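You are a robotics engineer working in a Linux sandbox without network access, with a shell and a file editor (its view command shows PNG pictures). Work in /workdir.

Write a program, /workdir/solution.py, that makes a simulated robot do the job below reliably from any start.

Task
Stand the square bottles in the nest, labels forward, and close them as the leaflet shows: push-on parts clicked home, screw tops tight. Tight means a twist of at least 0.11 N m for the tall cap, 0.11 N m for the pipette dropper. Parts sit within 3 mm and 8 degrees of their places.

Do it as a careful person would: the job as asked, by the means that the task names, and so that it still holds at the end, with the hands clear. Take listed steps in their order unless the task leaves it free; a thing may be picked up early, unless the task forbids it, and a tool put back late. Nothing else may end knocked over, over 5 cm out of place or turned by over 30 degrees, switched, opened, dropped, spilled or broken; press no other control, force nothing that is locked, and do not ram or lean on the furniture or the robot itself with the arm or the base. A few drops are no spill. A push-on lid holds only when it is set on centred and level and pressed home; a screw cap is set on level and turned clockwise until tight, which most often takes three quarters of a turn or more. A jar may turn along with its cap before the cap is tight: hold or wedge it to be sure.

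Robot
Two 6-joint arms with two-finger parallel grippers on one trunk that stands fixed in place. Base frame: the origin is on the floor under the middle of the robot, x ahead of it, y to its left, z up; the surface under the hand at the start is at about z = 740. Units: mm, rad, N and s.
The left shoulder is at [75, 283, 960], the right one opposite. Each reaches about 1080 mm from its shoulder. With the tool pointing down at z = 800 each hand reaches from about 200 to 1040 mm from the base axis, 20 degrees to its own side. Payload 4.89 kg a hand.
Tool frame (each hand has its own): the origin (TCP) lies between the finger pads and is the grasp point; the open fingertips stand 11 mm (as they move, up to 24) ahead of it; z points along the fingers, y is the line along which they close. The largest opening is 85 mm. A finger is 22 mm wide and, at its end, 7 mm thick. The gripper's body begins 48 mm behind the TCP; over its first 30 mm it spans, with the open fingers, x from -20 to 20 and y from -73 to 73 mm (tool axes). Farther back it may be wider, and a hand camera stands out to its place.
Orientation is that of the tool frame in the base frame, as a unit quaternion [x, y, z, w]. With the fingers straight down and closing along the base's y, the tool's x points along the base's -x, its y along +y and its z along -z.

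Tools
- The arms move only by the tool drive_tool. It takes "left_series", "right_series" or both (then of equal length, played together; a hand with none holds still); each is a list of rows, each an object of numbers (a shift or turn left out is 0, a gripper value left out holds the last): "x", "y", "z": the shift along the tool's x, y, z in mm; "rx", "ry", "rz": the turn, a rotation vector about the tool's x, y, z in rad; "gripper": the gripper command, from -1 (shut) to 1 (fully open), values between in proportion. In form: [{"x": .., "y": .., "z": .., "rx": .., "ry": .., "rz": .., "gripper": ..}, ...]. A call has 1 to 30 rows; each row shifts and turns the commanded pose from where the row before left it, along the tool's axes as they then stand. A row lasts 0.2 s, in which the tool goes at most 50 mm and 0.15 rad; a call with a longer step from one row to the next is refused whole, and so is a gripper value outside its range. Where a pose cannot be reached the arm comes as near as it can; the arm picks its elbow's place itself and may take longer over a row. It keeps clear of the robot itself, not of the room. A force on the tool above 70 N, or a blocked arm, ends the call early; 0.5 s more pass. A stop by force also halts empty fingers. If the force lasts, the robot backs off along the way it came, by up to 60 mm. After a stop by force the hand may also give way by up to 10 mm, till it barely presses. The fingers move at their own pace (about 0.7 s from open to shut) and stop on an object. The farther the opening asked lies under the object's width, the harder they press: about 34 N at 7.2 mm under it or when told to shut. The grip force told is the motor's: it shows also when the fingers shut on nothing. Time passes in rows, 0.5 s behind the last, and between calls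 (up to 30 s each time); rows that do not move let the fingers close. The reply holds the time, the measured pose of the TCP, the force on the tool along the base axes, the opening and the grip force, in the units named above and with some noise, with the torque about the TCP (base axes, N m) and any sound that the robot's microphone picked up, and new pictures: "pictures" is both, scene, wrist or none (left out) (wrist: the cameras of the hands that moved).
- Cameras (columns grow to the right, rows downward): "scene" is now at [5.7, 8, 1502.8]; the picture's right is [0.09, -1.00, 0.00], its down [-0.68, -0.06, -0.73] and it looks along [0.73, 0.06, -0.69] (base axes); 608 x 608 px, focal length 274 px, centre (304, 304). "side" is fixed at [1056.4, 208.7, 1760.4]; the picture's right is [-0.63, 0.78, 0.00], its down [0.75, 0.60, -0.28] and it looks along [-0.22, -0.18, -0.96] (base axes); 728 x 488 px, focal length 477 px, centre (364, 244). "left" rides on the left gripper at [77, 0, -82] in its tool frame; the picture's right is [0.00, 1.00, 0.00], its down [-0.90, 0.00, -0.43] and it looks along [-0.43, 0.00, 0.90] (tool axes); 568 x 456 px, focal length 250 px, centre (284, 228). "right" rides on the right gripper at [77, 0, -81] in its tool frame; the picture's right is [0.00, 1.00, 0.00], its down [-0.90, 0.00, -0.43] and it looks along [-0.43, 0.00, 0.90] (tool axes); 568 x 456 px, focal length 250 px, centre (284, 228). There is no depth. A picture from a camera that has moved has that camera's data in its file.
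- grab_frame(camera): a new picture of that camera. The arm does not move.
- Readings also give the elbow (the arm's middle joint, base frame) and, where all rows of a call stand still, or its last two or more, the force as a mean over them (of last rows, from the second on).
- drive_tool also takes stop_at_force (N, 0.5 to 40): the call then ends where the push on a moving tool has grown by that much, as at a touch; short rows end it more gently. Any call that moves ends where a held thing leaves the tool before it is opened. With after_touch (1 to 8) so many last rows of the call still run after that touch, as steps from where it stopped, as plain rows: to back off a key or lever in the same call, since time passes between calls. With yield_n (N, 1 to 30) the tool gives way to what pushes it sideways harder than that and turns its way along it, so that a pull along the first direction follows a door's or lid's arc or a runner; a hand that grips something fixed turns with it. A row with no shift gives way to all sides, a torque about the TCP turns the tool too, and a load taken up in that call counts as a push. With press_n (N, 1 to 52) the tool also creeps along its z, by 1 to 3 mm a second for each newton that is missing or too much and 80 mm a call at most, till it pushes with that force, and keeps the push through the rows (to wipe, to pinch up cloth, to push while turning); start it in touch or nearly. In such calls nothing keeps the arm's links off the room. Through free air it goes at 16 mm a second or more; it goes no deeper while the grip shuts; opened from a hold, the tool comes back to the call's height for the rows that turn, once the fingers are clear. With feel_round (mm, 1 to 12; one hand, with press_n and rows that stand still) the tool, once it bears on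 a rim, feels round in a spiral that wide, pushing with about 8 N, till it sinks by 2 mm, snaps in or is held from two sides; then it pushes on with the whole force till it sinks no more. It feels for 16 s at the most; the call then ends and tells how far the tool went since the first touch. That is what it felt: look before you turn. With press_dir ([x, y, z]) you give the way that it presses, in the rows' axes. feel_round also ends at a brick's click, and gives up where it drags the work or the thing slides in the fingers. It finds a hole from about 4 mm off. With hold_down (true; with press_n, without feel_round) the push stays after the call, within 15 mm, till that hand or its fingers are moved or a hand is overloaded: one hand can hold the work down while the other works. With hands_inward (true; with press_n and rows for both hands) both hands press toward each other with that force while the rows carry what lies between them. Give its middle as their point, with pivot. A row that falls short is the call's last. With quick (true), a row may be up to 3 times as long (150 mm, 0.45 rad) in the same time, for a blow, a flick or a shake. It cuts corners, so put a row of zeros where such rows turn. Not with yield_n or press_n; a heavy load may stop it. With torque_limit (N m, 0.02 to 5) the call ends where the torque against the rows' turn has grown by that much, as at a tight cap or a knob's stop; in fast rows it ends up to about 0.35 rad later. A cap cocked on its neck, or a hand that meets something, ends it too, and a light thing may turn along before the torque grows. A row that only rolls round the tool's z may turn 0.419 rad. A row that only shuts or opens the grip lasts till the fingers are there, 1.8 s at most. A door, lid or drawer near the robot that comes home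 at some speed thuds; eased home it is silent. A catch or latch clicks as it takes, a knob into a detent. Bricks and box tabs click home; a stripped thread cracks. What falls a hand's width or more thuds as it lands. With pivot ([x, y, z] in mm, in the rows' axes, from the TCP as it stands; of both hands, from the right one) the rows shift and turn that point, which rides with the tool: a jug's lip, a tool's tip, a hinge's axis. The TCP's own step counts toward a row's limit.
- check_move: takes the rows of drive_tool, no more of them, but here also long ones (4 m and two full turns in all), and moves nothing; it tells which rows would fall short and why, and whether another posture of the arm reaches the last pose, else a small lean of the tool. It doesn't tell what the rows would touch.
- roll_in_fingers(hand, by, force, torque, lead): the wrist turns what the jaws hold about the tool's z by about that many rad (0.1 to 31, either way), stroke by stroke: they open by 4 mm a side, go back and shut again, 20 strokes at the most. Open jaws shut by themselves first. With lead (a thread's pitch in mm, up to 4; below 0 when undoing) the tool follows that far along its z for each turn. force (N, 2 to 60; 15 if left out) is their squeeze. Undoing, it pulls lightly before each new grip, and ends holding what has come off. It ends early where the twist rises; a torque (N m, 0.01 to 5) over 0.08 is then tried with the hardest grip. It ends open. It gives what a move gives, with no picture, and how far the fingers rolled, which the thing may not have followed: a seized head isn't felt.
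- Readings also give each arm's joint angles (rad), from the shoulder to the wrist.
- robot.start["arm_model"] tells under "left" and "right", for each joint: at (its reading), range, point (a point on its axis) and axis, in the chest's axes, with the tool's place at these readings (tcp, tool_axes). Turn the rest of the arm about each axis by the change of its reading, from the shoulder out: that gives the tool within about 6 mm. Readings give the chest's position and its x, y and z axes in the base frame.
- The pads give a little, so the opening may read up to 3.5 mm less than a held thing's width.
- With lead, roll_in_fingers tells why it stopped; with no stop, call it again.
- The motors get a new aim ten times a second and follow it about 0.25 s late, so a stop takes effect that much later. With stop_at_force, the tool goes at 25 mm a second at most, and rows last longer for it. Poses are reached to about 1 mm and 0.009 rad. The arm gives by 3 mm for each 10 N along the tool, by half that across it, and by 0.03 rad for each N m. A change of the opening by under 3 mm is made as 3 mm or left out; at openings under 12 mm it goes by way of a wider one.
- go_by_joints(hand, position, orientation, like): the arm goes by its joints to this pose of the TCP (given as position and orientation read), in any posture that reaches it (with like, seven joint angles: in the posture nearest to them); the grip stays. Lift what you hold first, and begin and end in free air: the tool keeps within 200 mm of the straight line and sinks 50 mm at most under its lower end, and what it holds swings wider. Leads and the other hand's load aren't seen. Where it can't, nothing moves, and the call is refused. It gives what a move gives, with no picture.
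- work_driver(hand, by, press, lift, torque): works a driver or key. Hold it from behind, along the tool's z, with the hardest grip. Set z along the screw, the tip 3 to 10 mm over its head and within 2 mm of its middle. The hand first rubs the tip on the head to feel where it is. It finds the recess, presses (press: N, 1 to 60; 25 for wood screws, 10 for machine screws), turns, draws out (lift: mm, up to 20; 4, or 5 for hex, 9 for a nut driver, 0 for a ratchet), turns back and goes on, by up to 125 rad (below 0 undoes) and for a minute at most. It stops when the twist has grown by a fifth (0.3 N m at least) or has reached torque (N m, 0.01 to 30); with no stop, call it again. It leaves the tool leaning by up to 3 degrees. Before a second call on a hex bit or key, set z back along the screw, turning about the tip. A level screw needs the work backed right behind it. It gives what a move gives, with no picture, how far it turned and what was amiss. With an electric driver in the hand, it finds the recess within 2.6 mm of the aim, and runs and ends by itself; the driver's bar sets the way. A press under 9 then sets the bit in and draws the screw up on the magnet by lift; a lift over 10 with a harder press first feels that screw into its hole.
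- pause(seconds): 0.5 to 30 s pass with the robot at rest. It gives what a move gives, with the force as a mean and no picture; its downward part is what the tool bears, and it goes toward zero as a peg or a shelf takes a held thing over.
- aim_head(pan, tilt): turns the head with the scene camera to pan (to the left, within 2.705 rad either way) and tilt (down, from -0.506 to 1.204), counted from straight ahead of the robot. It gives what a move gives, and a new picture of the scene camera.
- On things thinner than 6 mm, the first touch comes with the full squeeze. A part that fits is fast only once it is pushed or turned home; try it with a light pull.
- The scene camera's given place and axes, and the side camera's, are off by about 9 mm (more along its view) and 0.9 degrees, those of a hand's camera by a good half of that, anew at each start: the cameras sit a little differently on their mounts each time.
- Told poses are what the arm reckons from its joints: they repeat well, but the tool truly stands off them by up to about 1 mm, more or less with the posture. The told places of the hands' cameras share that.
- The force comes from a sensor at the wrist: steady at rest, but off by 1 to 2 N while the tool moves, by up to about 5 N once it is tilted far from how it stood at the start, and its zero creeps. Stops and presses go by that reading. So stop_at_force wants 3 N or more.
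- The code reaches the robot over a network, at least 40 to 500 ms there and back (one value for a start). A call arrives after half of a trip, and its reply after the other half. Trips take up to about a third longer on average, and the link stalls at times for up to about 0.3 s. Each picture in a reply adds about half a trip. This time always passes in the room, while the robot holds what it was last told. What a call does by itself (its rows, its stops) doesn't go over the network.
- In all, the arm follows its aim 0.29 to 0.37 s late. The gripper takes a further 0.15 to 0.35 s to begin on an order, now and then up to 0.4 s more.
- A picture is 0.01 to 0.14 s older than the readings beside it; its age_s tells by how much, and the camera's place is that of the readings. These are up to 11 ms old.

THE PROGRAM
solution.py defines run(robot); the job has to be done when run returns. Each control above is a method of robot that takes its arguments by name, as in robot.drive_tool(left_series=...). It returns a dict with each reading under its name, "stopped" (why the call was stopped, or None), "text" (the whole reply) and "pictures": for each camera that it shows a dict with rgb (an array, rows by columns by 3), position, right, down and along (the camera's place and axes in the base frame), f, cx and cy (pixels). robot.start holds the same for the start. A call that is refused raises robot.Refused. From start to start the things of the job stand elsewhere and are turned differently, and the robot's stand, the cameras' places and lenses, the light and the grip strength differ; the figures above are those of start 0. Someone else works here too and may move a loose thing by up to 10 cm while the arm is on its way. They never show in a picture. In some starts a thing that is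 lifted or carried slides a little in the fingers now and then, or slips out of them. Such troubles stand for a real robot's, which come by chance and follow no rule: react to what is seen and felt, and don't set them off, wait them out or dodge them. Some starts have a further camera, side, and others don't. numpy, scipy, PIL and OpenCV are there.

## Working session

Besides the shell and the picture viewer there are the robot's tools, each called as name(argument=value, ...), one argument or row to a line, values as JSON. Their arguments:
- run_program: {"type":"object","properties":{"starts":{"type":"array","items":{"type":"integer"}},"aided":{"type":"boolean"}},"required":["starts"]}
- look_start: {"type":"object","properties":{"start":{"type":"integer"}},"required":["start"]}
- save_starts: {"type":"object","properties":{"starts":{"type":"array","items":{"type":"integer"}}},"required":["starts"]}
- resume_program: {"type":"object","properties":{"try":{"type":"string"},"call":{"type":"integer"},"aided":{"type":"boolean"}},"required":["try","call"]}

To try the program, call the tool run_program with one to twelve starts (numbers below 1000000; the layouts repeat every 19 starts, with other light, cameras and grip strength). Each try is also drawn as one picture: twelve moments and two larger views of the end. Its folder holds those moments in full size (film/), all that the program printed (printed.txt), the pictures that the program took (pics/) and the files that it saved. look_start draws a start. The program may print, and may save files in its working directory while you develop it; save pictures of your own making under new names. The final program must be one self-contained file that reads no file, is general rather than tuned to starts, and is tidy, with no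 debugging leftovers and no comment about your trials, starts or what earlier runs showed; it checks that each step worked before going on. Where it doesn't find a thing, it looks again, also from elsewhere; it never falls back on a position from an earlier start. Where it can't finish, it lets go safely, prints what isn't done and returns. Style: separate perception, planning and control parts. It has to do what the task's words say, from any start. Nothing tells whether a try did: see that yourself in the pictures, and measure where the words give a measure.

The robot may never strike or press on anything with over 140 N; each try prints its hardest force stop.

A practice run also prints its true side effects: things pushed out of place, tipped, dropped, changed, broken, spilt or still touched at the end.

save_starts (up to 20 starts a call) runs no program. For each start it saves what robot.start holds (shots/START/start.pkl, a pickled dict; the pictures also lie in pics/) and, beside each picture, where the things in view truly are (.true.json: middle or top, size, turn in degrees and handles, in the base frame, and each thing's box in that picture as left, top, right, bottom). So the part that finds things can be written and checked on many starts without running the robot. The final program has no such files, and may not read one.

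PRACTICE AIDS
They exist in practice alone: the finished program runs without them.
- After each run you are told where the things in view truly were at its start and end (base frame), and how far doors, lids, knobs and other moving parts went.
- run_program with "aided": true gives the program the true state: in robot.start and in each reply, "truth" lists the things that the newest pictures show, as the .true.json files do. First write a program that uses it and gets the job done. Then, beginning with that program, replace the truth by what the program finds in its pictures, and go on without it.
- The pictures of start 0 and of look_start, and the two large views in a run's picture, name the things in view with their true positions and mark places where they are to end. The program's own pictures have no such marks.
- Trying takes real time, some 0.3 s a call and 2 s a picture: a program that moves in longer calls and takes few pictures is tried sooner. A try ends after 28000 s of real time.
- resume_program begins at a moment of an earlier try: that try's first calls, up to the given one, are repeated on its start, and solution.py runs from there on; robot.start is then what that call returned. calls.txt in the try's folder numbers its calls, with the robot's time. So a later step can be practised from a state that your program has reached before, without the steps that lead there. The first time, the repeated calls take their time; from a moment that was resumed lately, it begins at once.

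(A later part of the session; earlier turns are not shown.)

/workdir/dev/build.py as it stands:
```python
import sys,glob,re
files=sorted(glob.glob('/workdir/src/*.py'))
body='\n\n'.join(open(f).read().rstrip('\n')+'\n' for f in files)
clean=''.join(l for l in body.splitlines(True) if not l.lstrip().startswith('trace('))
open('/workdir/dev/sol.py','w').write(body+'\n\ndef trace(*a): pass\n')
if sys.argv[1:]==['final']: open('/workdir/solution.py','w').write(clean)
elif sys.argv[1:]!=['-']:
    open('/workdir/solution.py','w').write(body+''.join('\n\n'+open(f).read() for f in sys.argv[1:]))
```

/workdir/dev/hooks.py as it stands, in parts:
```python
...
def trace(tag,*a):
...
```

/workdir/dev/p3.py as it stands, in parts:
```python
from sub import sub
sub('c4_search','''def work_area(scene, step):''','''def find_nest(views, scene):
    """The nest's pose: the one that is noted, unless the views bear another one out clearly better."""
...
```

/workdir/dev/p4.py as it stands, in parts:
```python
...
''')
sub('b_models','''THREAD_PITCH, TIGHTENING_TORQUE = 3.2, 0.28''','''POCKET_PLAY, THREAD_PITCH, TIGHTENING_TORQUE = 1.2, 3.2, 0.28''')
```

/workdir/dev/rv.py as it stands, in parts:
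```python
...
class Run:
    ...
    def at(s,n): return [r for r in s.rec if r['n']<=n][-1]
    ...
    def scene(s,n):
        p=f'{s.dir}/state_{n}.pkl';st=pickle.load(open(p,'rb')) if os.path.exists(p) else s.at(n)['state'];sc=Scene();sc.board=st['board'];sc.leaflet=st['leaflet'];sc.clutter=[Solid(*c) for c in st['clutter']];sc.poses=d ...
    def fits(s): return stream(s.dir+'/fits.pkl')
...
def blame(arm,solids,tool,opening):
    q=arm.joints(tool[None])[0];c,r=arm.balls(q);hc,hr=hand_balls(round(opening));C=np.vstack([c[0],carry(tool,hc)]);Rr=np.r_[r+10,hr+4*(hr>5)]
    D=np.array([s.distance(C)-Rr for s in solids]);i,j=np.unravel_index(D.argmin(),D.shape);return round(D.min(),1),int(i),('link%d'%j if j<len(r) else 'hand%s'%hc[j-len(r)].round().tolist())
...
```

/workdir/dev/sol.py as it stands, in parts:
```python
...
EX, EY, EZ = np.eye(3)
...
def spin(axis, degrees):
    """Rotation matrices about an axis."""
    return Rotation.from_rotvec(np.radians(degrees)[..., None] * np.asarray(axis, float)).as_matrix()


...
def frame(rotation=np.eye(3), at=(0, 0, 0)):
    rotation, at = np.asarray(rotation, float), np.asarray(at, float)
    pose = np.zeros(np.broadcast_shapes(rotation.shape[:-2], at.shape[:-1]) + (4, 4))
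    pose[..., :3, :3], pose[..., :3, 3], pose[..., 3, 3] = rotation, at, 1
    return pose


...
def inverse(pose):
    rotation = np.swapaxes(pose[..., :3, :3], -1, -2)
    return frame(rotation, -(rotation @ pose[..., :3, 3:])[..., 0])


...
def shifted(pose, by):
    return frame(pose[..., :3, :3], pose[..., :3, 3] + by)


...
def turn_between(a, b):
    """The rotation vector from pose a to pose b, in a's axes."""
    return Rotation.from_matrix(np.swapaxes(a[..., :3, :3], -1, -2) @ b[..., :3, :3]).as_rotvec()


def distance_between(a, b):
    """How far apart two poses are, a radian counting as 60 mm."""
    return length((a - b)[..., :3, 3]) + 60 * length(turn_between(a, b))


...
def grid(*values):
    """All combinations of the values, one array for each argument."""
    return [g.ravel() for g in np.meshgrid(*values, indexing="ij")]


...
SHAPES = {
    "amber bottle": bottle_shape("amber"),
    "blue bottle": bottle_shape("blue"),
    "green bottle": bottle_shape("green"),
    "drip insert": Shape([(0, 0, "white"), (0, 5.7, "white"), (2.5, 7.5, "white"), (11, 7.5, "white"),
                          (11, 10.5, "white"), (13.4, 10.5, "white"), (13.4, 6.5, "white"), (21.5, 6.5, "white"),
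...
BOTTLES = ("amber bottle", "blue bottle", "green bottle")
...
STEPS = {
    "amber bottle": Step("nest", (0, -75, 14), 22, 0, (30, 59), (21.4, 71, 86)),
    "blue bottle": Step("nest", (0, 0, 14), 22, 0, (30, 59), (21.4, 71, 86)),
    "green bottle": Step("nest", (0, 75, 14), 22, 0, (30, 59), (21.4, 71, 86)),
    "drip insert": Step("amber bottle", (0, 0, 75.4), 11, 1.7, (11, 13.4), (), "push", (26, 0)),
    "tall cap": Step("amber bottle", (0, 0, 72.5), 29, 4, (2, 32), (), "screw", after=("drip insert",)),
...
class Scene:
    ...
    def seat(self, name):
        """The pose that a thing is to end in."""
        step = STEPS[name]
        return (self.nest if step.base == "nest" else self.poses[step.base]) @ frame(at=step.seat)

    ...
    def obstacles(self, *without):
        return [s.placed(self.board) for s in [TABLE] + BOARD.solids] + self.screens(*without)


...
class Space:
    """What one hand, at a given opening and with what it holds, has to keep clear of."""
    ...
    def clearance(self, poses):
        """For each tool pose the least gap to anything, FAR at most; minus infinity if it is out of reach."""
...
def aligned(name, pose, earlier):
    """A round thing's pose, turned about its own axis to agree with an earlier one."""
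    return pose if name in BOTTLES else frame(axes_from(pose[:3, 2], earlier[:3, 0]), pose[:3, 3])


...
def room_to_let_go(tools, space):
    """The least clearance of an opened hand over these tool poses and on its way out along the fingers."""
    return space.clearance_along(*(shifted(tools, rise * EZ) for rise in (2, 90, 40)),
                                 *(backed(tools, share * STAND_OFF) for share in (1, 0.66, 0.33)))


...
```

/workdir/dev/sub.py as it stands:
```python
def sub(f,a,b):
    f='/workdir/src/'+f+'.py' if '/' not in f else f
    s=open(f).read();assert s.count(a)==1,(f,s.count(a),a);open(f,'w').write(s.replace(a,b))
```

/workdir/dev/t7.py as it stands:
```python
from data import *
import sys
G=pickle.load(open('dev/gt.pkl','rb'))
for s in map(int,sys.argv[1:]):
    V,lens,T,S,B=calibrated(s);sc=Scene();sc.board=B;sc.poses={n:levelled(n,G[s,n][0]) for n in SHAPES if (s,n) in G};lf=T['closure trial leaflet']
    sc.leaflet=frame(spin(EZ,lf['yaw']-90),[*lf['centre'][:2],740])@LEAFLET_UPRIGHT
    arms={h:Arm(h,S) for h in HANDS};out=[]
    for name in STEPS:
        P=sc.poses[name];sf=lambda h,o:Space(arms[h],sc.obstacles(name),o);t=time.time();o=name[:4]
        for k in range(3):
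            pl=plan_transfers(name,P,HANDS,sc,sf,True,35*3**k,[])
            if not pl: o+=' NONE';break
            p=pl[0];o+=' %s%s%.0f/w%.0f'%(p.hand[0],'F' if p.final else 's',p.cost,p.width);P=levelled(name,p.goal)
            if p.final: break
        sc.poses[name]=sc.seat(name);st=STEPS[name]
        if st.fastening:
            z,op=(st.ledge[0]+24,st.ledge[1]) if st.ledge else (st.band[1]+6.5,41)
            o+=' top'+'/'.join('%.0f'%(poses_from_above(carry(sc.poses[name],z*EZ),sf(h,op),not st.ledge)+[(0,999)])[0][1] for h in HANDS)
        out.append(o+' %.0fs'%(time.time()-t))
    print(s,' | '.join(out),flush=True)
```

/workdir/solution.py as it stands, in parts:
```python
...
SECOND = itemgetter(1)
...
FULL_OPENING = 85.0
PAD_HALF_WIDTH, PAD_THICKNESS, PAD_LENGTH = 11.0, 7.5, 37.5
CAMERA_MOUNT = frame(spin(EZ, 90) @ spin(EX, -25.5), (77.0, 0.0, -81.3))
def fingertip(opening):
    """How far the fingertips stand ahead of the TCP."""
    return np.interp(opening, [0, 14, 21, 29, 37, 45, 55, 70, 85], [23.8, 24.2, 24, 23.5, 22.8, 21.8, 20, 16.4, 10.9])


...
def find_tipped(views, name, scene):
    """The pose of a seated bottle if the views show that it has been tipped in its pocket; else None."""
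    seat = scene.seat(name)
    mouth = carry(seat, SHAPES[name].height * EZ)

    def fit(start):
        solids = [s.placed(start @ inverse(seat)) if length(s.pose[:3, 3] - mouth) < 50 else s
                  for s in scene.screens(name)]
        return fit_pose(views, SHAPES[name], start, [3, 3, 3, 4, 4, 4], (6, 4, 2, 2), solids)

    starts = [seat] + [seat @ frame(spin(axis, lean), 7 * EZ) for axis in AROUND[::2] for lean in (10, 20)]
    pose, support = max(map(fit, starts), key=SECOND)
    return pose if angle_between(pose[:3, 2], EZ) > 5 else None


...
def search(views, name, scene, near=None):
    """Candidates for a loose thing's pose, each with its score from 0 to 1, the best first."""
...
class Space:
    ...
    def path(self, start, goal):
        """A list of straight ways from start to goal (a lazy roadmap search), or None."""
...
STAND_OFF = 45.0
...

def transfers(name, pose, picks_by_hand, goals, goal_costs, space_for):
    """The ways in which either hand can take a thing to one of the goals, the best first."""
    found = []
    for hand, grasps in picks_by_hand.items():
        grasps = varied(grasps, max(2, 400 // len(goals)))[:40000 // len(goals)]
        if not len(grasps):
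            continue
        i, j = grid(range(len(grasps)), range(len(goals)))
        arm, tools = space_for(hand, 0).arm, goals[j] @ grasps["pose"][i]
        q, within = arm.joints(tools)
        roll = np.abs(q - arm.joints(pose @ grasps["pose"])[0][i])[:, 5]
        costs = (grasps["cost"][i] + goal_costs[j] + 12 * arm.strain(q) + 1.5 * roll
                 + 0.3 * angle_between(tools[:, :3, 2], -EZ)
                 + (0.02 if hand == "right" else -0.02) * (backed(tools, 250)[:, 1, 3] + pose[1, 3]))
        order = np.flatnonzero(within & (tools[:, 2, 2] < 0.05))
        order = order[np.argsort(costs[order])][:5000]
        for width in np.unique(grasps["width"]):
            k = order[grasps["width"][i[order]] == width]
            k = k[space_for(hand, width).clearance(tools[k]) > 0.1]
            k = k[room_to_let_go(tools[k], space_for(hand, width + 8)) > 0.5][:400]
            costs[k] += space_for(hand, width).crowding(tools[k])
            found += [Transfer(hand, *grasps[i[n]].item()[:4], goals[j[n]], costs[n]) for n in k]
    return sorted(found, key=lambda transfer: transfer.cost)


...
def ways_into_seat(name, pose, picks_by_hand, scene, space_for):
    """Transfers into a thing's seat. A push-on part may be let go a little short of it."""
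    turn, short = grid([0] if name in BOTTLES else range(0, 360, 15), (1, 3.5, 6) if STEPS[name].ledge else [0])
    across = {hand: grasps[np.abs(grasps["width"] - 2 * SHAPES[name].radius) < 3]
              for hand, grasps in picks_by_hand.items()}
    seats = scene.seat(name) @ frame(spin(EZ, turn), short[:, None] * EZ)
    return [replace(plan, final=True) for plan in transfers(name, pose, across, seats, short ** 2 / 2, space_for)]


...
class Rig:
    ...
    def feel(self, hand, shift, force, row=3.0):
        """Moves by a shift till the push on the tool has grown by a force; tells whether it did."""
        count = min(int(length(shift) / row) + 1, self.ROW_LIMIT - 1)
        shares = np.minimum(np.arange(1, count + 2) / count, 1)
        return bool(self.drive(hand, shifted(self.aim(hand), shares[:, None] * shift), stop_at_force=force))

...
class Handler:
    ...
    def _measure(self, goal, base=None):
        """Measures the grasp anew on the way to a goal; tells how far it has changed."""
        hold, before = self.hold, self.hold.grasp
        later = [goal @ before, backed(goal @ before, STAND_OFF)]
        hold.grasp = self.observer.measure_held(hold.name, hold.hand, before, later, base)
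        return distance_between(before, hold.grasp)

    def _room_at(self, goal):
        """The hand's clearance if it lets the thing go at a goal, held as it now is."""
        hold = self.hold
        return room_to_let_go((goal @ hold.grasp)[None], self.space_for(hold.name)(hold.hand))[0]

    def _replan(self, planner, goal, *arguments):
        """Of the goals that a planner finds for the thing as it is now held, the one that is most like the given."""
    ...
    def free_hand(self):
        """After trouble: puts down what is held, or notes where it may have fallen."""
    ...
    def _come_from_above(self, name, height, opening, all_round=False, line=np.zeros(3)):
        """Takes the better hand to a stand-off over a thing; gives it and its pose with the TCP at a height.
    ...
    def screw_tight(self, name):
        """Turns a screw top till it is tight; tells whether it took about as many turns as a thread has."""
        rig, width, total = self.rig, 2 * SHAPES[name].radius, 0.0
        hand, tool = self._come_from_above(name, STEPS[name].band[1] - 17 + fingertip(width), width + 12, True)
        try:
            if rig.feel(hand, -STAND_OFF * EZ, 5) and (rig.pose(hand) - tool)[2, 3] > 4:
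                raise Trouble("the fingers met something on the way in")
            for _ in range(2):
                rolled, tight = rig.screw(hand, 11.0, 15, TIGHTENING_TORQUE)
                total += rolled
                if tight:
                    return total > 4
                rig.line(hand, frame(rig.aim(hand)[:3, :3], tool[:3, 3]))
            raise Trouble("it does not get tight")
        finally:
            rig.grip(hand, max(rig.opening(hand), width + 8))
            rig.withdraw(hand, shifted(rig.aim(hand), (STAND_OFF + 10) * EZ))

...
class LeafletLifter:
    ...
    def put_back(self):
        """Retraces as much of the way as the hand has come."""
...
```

```bash
cd /workdir && cat > dev/t21.py <<'EOF'
from rv import *
for run,ns in (('034_start1015',(371,409,447)),('034_start1013',(204,241)),('034_start1018',(395,)),('034_start1025',(305,)),('034_start1022',(206,))):
    R=Run(run);F=R.fits()
    for n in ns:
        _,_,name,_,P,sup,Q=[x for x in F if x[0]==n and x[1]=='held'][-1]
        r=R.at(n);h=r['hand'];tool=r['tools'][h];w=r['openings'][h];sc=R.scene(n)
        g0=inverse(Q)@tool;g=inverse(aligned(name,P,Q))@tool
        print('==',run,n,name,h,'change %.1f'%distance_between(g0,g),'turn in tool axes',np.degrees(turn_between(g0,g)),'shift',(inverse(g)@[0,0,SHAPES[name].waist,1]-inverse(g0)@[0,0,SHAPES[name].waist,1])[:3])
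        S=sc.obstacles(name)
        turn, short = grid([0] if name in BOTTLES else range(0, 360, 15), (1, 3.5, 6) if STEPS[name].ledge else [0])
        seats = sc.seat(name) @ frame(spin(EZ, turn), short[:, None] * EZ)
        for gg in (g0,g):
            T=seats@gg
            c=Space(R.arms[h],S,w).clearance(T);c2=room_to_let_go(T,Space(R.arms[h],S,w+8));i=np.minimum(c,c2).argmax()
            print('  best',turn[i],short[i],c[i].round(1),c2[i].round(1),blame(R.arms[h],S,T[i],w),blame(R.arms[h],S,shifted(T[i],2*EZ),w+8),len(S),T[i][2,2].round(2))
EOF
cd dev; OMP_NUM_THREADS=1 python3 t21.py
```

```text
== 034_start1015 371 pipette dropper right change 11.6 turn in tool axes [-0.03 -4.32  0.02] shift [ 2.01 -0.04 -6.81]
  best 255 0 2.2 5.3 (np.float64(2.2), 30, 'hand[0.0, -18.0, 20.0]') (np.float64(5.3), 29, 'hand[11.0, -18.0, 23.0]') 39 -0.93
  best 165 0 -3.3 -0.6 (np.float64(-3.3), 29, 'hand[11.0, 14.0, 24.0]') (np.float64(-0.6), 29, 'hand[11.0, -18.0, 23.0]') 39 -0.9
== 034_start1015 409 pipette dropper right change 14.4 turn in tool axes [-0.24 -9.57  0.12] shift [-1.34 -0.46 -2.42]
  best 165 0 0.3 2.9 (np.float64(0.3), 29, 'hand[11.0, 14.0, 24.0]') (np.float64(2.9), 29, 'hand[11.0, 18.0, 23.0]') 39 -0.88
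  best 195 0 -5.6 -4.6 (np.float64(-5.6), 10, 'link23') (np.float64(-4.6), 10, 'link23') 39 -0.79
== 034_start1015 447 pipette dropper right change 8.9 turn in tool axes [1.83 5.81 1.27] shift [-0.59 -0.19 -1.97]
  best 195 0 0.2 -0.3 (np.float64(0.2), 10, 'link23') (np.float64(1.3), 10, 'link23') 39 -0.8
  best 240 0 -6.6 -5.0 (np.float64(-6.6), 38, 'hand[0.0, 12.0, -88.0]') (np.float64(-5.0), 38, 'hand[0.0, 12.0, -88.0]') 39 -0.73
== 034_start1013 204 drip insert right change 8.4 turn in tool axes [-0.35 -5.54  0.19] shift [-0.08  0.27 -1.23]
  best 90 6.0 -0.2 3.5 (np.float64(-0.2), 23, 'hand[5.0, -10.0, 24.0]') (np.float64(3.5), 23, 'hand[5.0, -14.0, 24.0]') 36 -0.82
  best 105 6.0 -0.8 3.0 (np.float64(-0.8), 23, 'hand[5.0, -10.0, 24.0]') (np.float64(3.0), 23, 'hand[5.0, -14.0, 24.0]') 36 -0.76
== 034_start1013 241 drip insert right change 7.2 turn in tool axes [-0.2  -5.96 -0.09] shift [ 1.24  0.57 -0.94]
  best 0 6.0 0.1 3.6 (np.float64(0.1), 23, 'hand[0.0, -10.0, 24.0]') (np.float64(3.6), 23, 'hand[0.0, -14.0, 24.0]') 36 -0.94
  best 0 6.0 -0.7 3.5 (np.float64(-0.7), 23, 'hand[0.0, 10.0, 24.0]') (np.float64(3.5), 23, 'hand[0.0, 14.0, 24.0]') 36 -0.97
== 034_start1018 395 pipette dropper left change 8.6 turn in tool axes [-0.02  4.02  0.07] shift [ 1.72 -0.28 -3.74]
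  best 90 0 0.7 3.3 (np.float64(0.7), 28, 'hand[11.0, -14.0, 24.0]') (np.float64(3.3), 28, 'hand[11.0, -18.0, 23.0]') 38 -0.89
  best 45 0 -1.5 1.0 (np.float64(-1.5), 28, 'hand[11.0, -14.0, 24.0]') (np.float64(1.0), 28, 'hand[11.0, -18.0, 23.0]') 38 -0.92
== 034_start1025 305 pipette dropper right change 7.3 turn in tool axes [ 0.36 -4.65 -0.12] shift [ 0.68  0.13 -2.22]
  best 120 0 2.1 4.8 (np.float64(2.1), 29, 'hand[11.0, -14.0, 24.0]') (np.float64(4.8), 29, 'hand[11.0, 18.0, 23.0]') 39 -0.94
  best 135 0 -0.4 2.2 (np.float64(-0.4), 29, 'hand[11.0, 14.0, 24.0]') (np.float64(2.2), 29, 'hand[11.0, 18.0, 23.0]') 39 -0.91
== 034_start1022 206 amber bottle right change 82.9 turn in tool axes [  3.41 -57.44  16.04] shift [22.12  0.85  5.64]
  best 0 0 13.8 16.4 (np.float64(13.8), 2, 'hand[-7.0, -15.0, 20.0]') (np.float64(16.4), 2, 'hand[-7.0, -19.0, 20.0]') 37 -1.0
  best 0 0 14.3 2.9 (np.float64(14.3), 24, 'hand[82.0, 5.0, -98.0]') (np.float64(14.4), 24, 'hand[82.0, 5.0, -98.0]') 37 -0.54
```

```bash
cd /workdir && cat > /tmp/e3.py <<'EOF'
import sys; sys.path.insert(0,'/workdir/dev')
from sub import sub
sub('d2_grasps', '''def ways_into_seat(name, pose, picks_by_hand, scene, space_for):
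    """Transfers into a thing's seat. A push-on part may be let go a little short of it."""
''', '''def ways_into_seat(name, pose, picks_by_hand, scene, space_for, above=0.0):
    """Transfers into a thing's seat, or to a height above it. A push-on part may be let go a little short of that."""
''')
sub('d2_grasps', 'frame(spin(EZ, turn), short[:, None] * EZ)', 'frame(spin(EZ, turn), (short + above)[:, None] * EZ)')
sub('f2_handler', '''            if self._measure(goal, base) > 7 or self._room_at(goal) < -3:
                goal = self._replan(ways_into_seat, goal)
                continue
''', '''            has_slid, is_cramped = self._measure(goal, base) > 7, self._room_at(goal) < -3
            if is_cramped:
                goal = self._replan(ways_into_seat, goal, step.rest)
            if has_slid or is_cramped:
                continue
''')
sub('f2_handler', '''        except Trouble as trouble:
            trace("trouble", trouble)
            if self.hold and''', '''        except Trouble:
            trace("trouble", sys.exception())
            if self.hold and''')
sub('g_job', '''        except Trouble as trouble:
            trace("trouble", trouble)
            lifter.put_back()''', '''        except Trouble:
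            trace("trouble", sys.exception())
            lifter.put_back()''')
sub('g_job', '''class Job:
''', '''# Besides plain trouble, the errors that arise where pictures or plans leave nothing to work on.
SETBACKS = (Trouble, ArithmeticError, LookupError, ValueError)


class Job:
''')
sub('g_job', '''        except Trouble as trouble:
            print(f"Gave up: {trouble}.")''', '''        except SETBACKS as trouble:
            trace("trouble", trouble)
            print(f"Gave up: {trouble}.")''')
sub('g_job', '''        except Trouble as trouble:
            trace("trouble", trouble)
            print(f"Not all''', '''        except SETBACKS as trouble:
            trace("trouble", trouble)
            print(f"Not all''')
sub('g_job', '''            except Trouble as trouble:
                trace("trouble", trouble)
                self.open_steps[name] = str(trouble)''', '''            except SETBACKS as trouble:
                trace("trouble", trouble)
                print(f"Trouble with the {name}: {trouble}.")
                self.open_steps[name] = str(trouble)''')
sub('g_job', '''            except Trouble as trouble:
                trace("trouble", trouble)
                self.handler.free_hand()
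                sighting''', '''            except Trouble as trouble:
                trace("trouble", trouble)
                print(f"Trouble with the {name}: {trouble}.")
                self.handler.free_hand()
                sighting''')
EOF
python3 /tmp/e3.py; head -12 dev/hooks.py | cut -c1-200
cat > dev/lint.py <<'EOF'
import ast,re,sys
src=open('/workdir/solution.py').read();tree=ast.parse(src)
loads={n.id for n in ast.walk(tree) if isinstance(n,ast.Name) and isinstance(n.ctx,ast.Load)}
attrs={n.attr for n in ast.walk(tree) if isinstance(n,ast.Attribute) and isinstance(n.ctx,ast.Load)}
for n in ast.walk(tree):
    if isinstance(n,(ast.FunctionDef,ast.ClassDef)) and n.name not in loads|attrs and not n.name.startswith('__'): print('unused def',n.name,n.lineno)
    if isinstance(n,(ast.Import,ast.ImportFrom)):
        for a in n.names:
            if (a.asname or a.name) not in loads: print('unused import',a.name)
    if isinstance(n,ast.Attribute) and isinstance(n.ctx,ast.Store) and n.attr not in attrs: print('unused attr',n.attr,n.lineno)
    if isinstance(n,ast.FunctionDef):
        l={m.id for m in ast.walk(n) if isinstance(m,ast.Name) and isinstance(m.ctx,ast.Load)}
        s={m.id for m in ast.walk(n) if isinstance(m,ast.Name) and isinstance(m.ctx,ast.Store)}|{a.arg for a in n.args.args}|{m.name for m in ast.walk(n) if isinstance(m,ast.ExceptHandler) and m.name}
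        if s-l-{'_','self'}: print('unused local',n.name,s-l-{'_','self'})
        if n.end_lineno-n.lineno>40: print('long',n.name,n.end_lineno-n.lineno)
for n in tree.body:
    if isinstance(n,ast.Assign):
        for m in ast.walk(n):
            if isinstance(m,ast.Name) and isinstance(m.ctx,ast.Store) and m.id not in loads: print('unused global',m.id)
import builtins
stores={n.id for n in ast.walk(tree) if isinstance(n,ast.Name) and isinstance(n.ctx,ast.Store)}|{n.name for n in ast.walk(tree) if isinstance(n,(ast.FunctionDef,ast.ClassDef,ast.ExceptHandler))}|{n.arg for n in ast.walk(tree) if isinstance(n,ast.arg)}|{a.asname or a.name for n in ast.walk(tree) if isinstance(n,(ast.Import,ast.ImportFrom)) for a in n.names}
print('undefined',loads-stores-set(dir(builtins)))
print('long lines',[i+1 for i,l in enumerate(src.splitlines()) if len(l)>120])
print([ (i+1,l.strip()) for i,l in enumerate(src.splitlines()) if re.search(r'\btrace\b|truth|\bopen\(|pickle|debug|TODO|print\(',l)])
EOF
python3 dev/build.py final; python3 dev/lint.py
```

```text
import pickle,time,traceback,os
np.set_printoptions(suppress=True,precision=1,linewidth=200)
def log(*a):
    with open('log.txt','a') as f: print(f'#{JOB[0].rig.robot.n}',*a,file=f)
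def extras(r):
    known=('time','left_','right_','chest','head','"','left joints','right joints','hardest','stops so far','picture','the picture')
    return ' '.join(l for l in r['text'].split('\n') if l.strip() and not l.startswith(known)).replace("the force on the tool changed by as much as was asked; the commanded pose now lies on the row's 
class Spy:
    def __init__(s,r): s.r=r;s.start=r.start;s.Refused=r.Refused;s.n=0;s.T={};s.take(r.start)
    def take(s,rep):
        for t in rep.get('truth') or []: s.T[t['name'].replace(' square','')]=t
    def __getattr__(s,k):
unused local find_tipped {'support'}
unused local transfers {'name'}
unused def run 2505
unused local unscrew {'tool'}
unused global PAD_LENGTH
undefined set()
long lines []
[(2365, 'print("All three bottles stand in the nest and are closed.")'), (2367, 'print(f"Gave up: {trouble}.")'), (2371, 'print(f"Not done: the {name}; {reason}.")'), (2384, 'print(f"Not all that lies under the leaflet was brought out: {trouble}.")'), (2402, 'print(f"Trouble with the {name}: {trouble}.")'), (2434, 'print(f"Trouble with the {name}: {trouble}.")'), (2502, 'print(f"The hands are not clear: {trouble}.")')]
```

```bash
cd /workdir && cat > /tmp/e4.py <<'EOF'
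import sys; sys.path.insert(0,'/workdir/dev')
from sub import sub
sub('/workdir/dev/hooks.py','import pickle,time,traceback,os','import pickle,time,traceback,os,sys')
sub('c4_search','''    pose, support = max(map(fit, starts), key=SECOND)
    trace("tipped", name, views, pose, support, seat)
''','''    pose, _ = max(map(fit, starts), key=SECOND)
    trace("tipped", name, views, pose, _, seat)
''')
sub('d2_grasps','def transfers(name, pose, picks_by_hand','def transfers(pose, picks_by_hand')
sub('d2_grasps','transfers(name, pose, across,','transfers(pose, across,')
sub('d2_grasps','transfers(name, pose, picks_by_hand, goals,','transfers(pose, picks_by_hand, goals,')
sub('f2_handler','''        hand, tool = self._come_from_above(name, STEPS[name].band[1] - 17 + fingertip(width), width + 12, True)
        try:
            rig.feel(hand, -STAND_OFF * EZ, 5)
''','''        hand, _ = self._come_from_above(name, STEPS[name].band[1] - 17 + fingertip(width), width + 12, True)
        try:
            rig.feel(hand, -STAND_OFF * EZ, 5)
''')
sub('b_models','PAD_HALF_WIDTH, PAD_THICKNESS, PAD_LENGTH = 11.0, 7.5, 37.5','PAD_HALF_WIDTH, PAD_THICKNESS = 11.0, 7.5')
EOF
python3 /tmp/e4.py; export OMP_NUM_THREADS=1; python3 dev/build.py final; python3 dev/lint.py | head -4; grep -n "transfers(" solution.py; (cd dev; timeout 250 python3 t7.py 0 2>&1 | tail -10 | cut -c1-160); python3 -c "
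import solution; print([ (s,s%19) for s in range(2001,2013)])"; rm -rf __pycache__; md5sum solution.py
```

```text
unused def run 2505
undefined set()
long lines []
[(2365, 'print("All three bottles stand in the nest and are closed.")'), (2367, 'print(f"Gave up: {trouble}.")'), (2371, 'print(f"Not done: the {name}; {reason}.")'), (2384, 'print(f"Not all that lies under the leaflet was brought out: {trouble}.")'), (2402, 'print(f"Trouble with the {name}: {trouble}.")'), (2434, 'print(f"Trouble with the {name}: {trouble}.")'), (2502, 'print(f"The hands are not clear: {trouble}.")')]
1413:def transfers(pose, picks_by_hand, goals, goal_costs, space_for):
1471:    return [replace(plan, final=True) for plan in transfers(pose, across, seats, short ** 2 / 2, space_for)]
1483:            found += transfers(pose, picks_by_hand, goals, costs + extra + cost, space_for)
1487:def plan_transfers(name, pose, hands, scene, space_for, may_seat, detour_cost, failed):
2443:            plans = plan_transfers(name, sighting.pose, hands, self.scene, self.handler.space_for(name),
Traceback (most recent call last):
  File "/workdir/dev/t7.py", line 3, in <module>
    G=pickle.load(open('dev/gt.pkl','rb'))
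                  ~~~~^^^^^^^^^^^^^^^^^^^
FileNotFoundError: [Errno 2] No such file or directory: 'dev/gt.pkl'
[(2001, 6), (2002, 7), (2003, 8), (2004, 9), (2005, 10), (2006, 11), (2007, 12), (2008, 13), (2009, 14), (2010, 15), (2011, 16), (2012, 17)]
6111b2379dd51899a28dfa54ef20238f  solution.py
```

```bash
cd /workdir && OMP_NUM_THREADS=1 timeout 250 python3 dev/t7.py 0 2>&1 | tail -10 | cut -c1-160
```

```text
0 ambe rF-3/w37 0s | blue rF-2/w37 0s | gree lF-0/w37 0s | drip rs130/w21 rF30/w21 top2/-3 2s | tall ls64/w29 rF1/w29 top3/-0 4s | pour ls125/w60 rF14/w25 top-0
```

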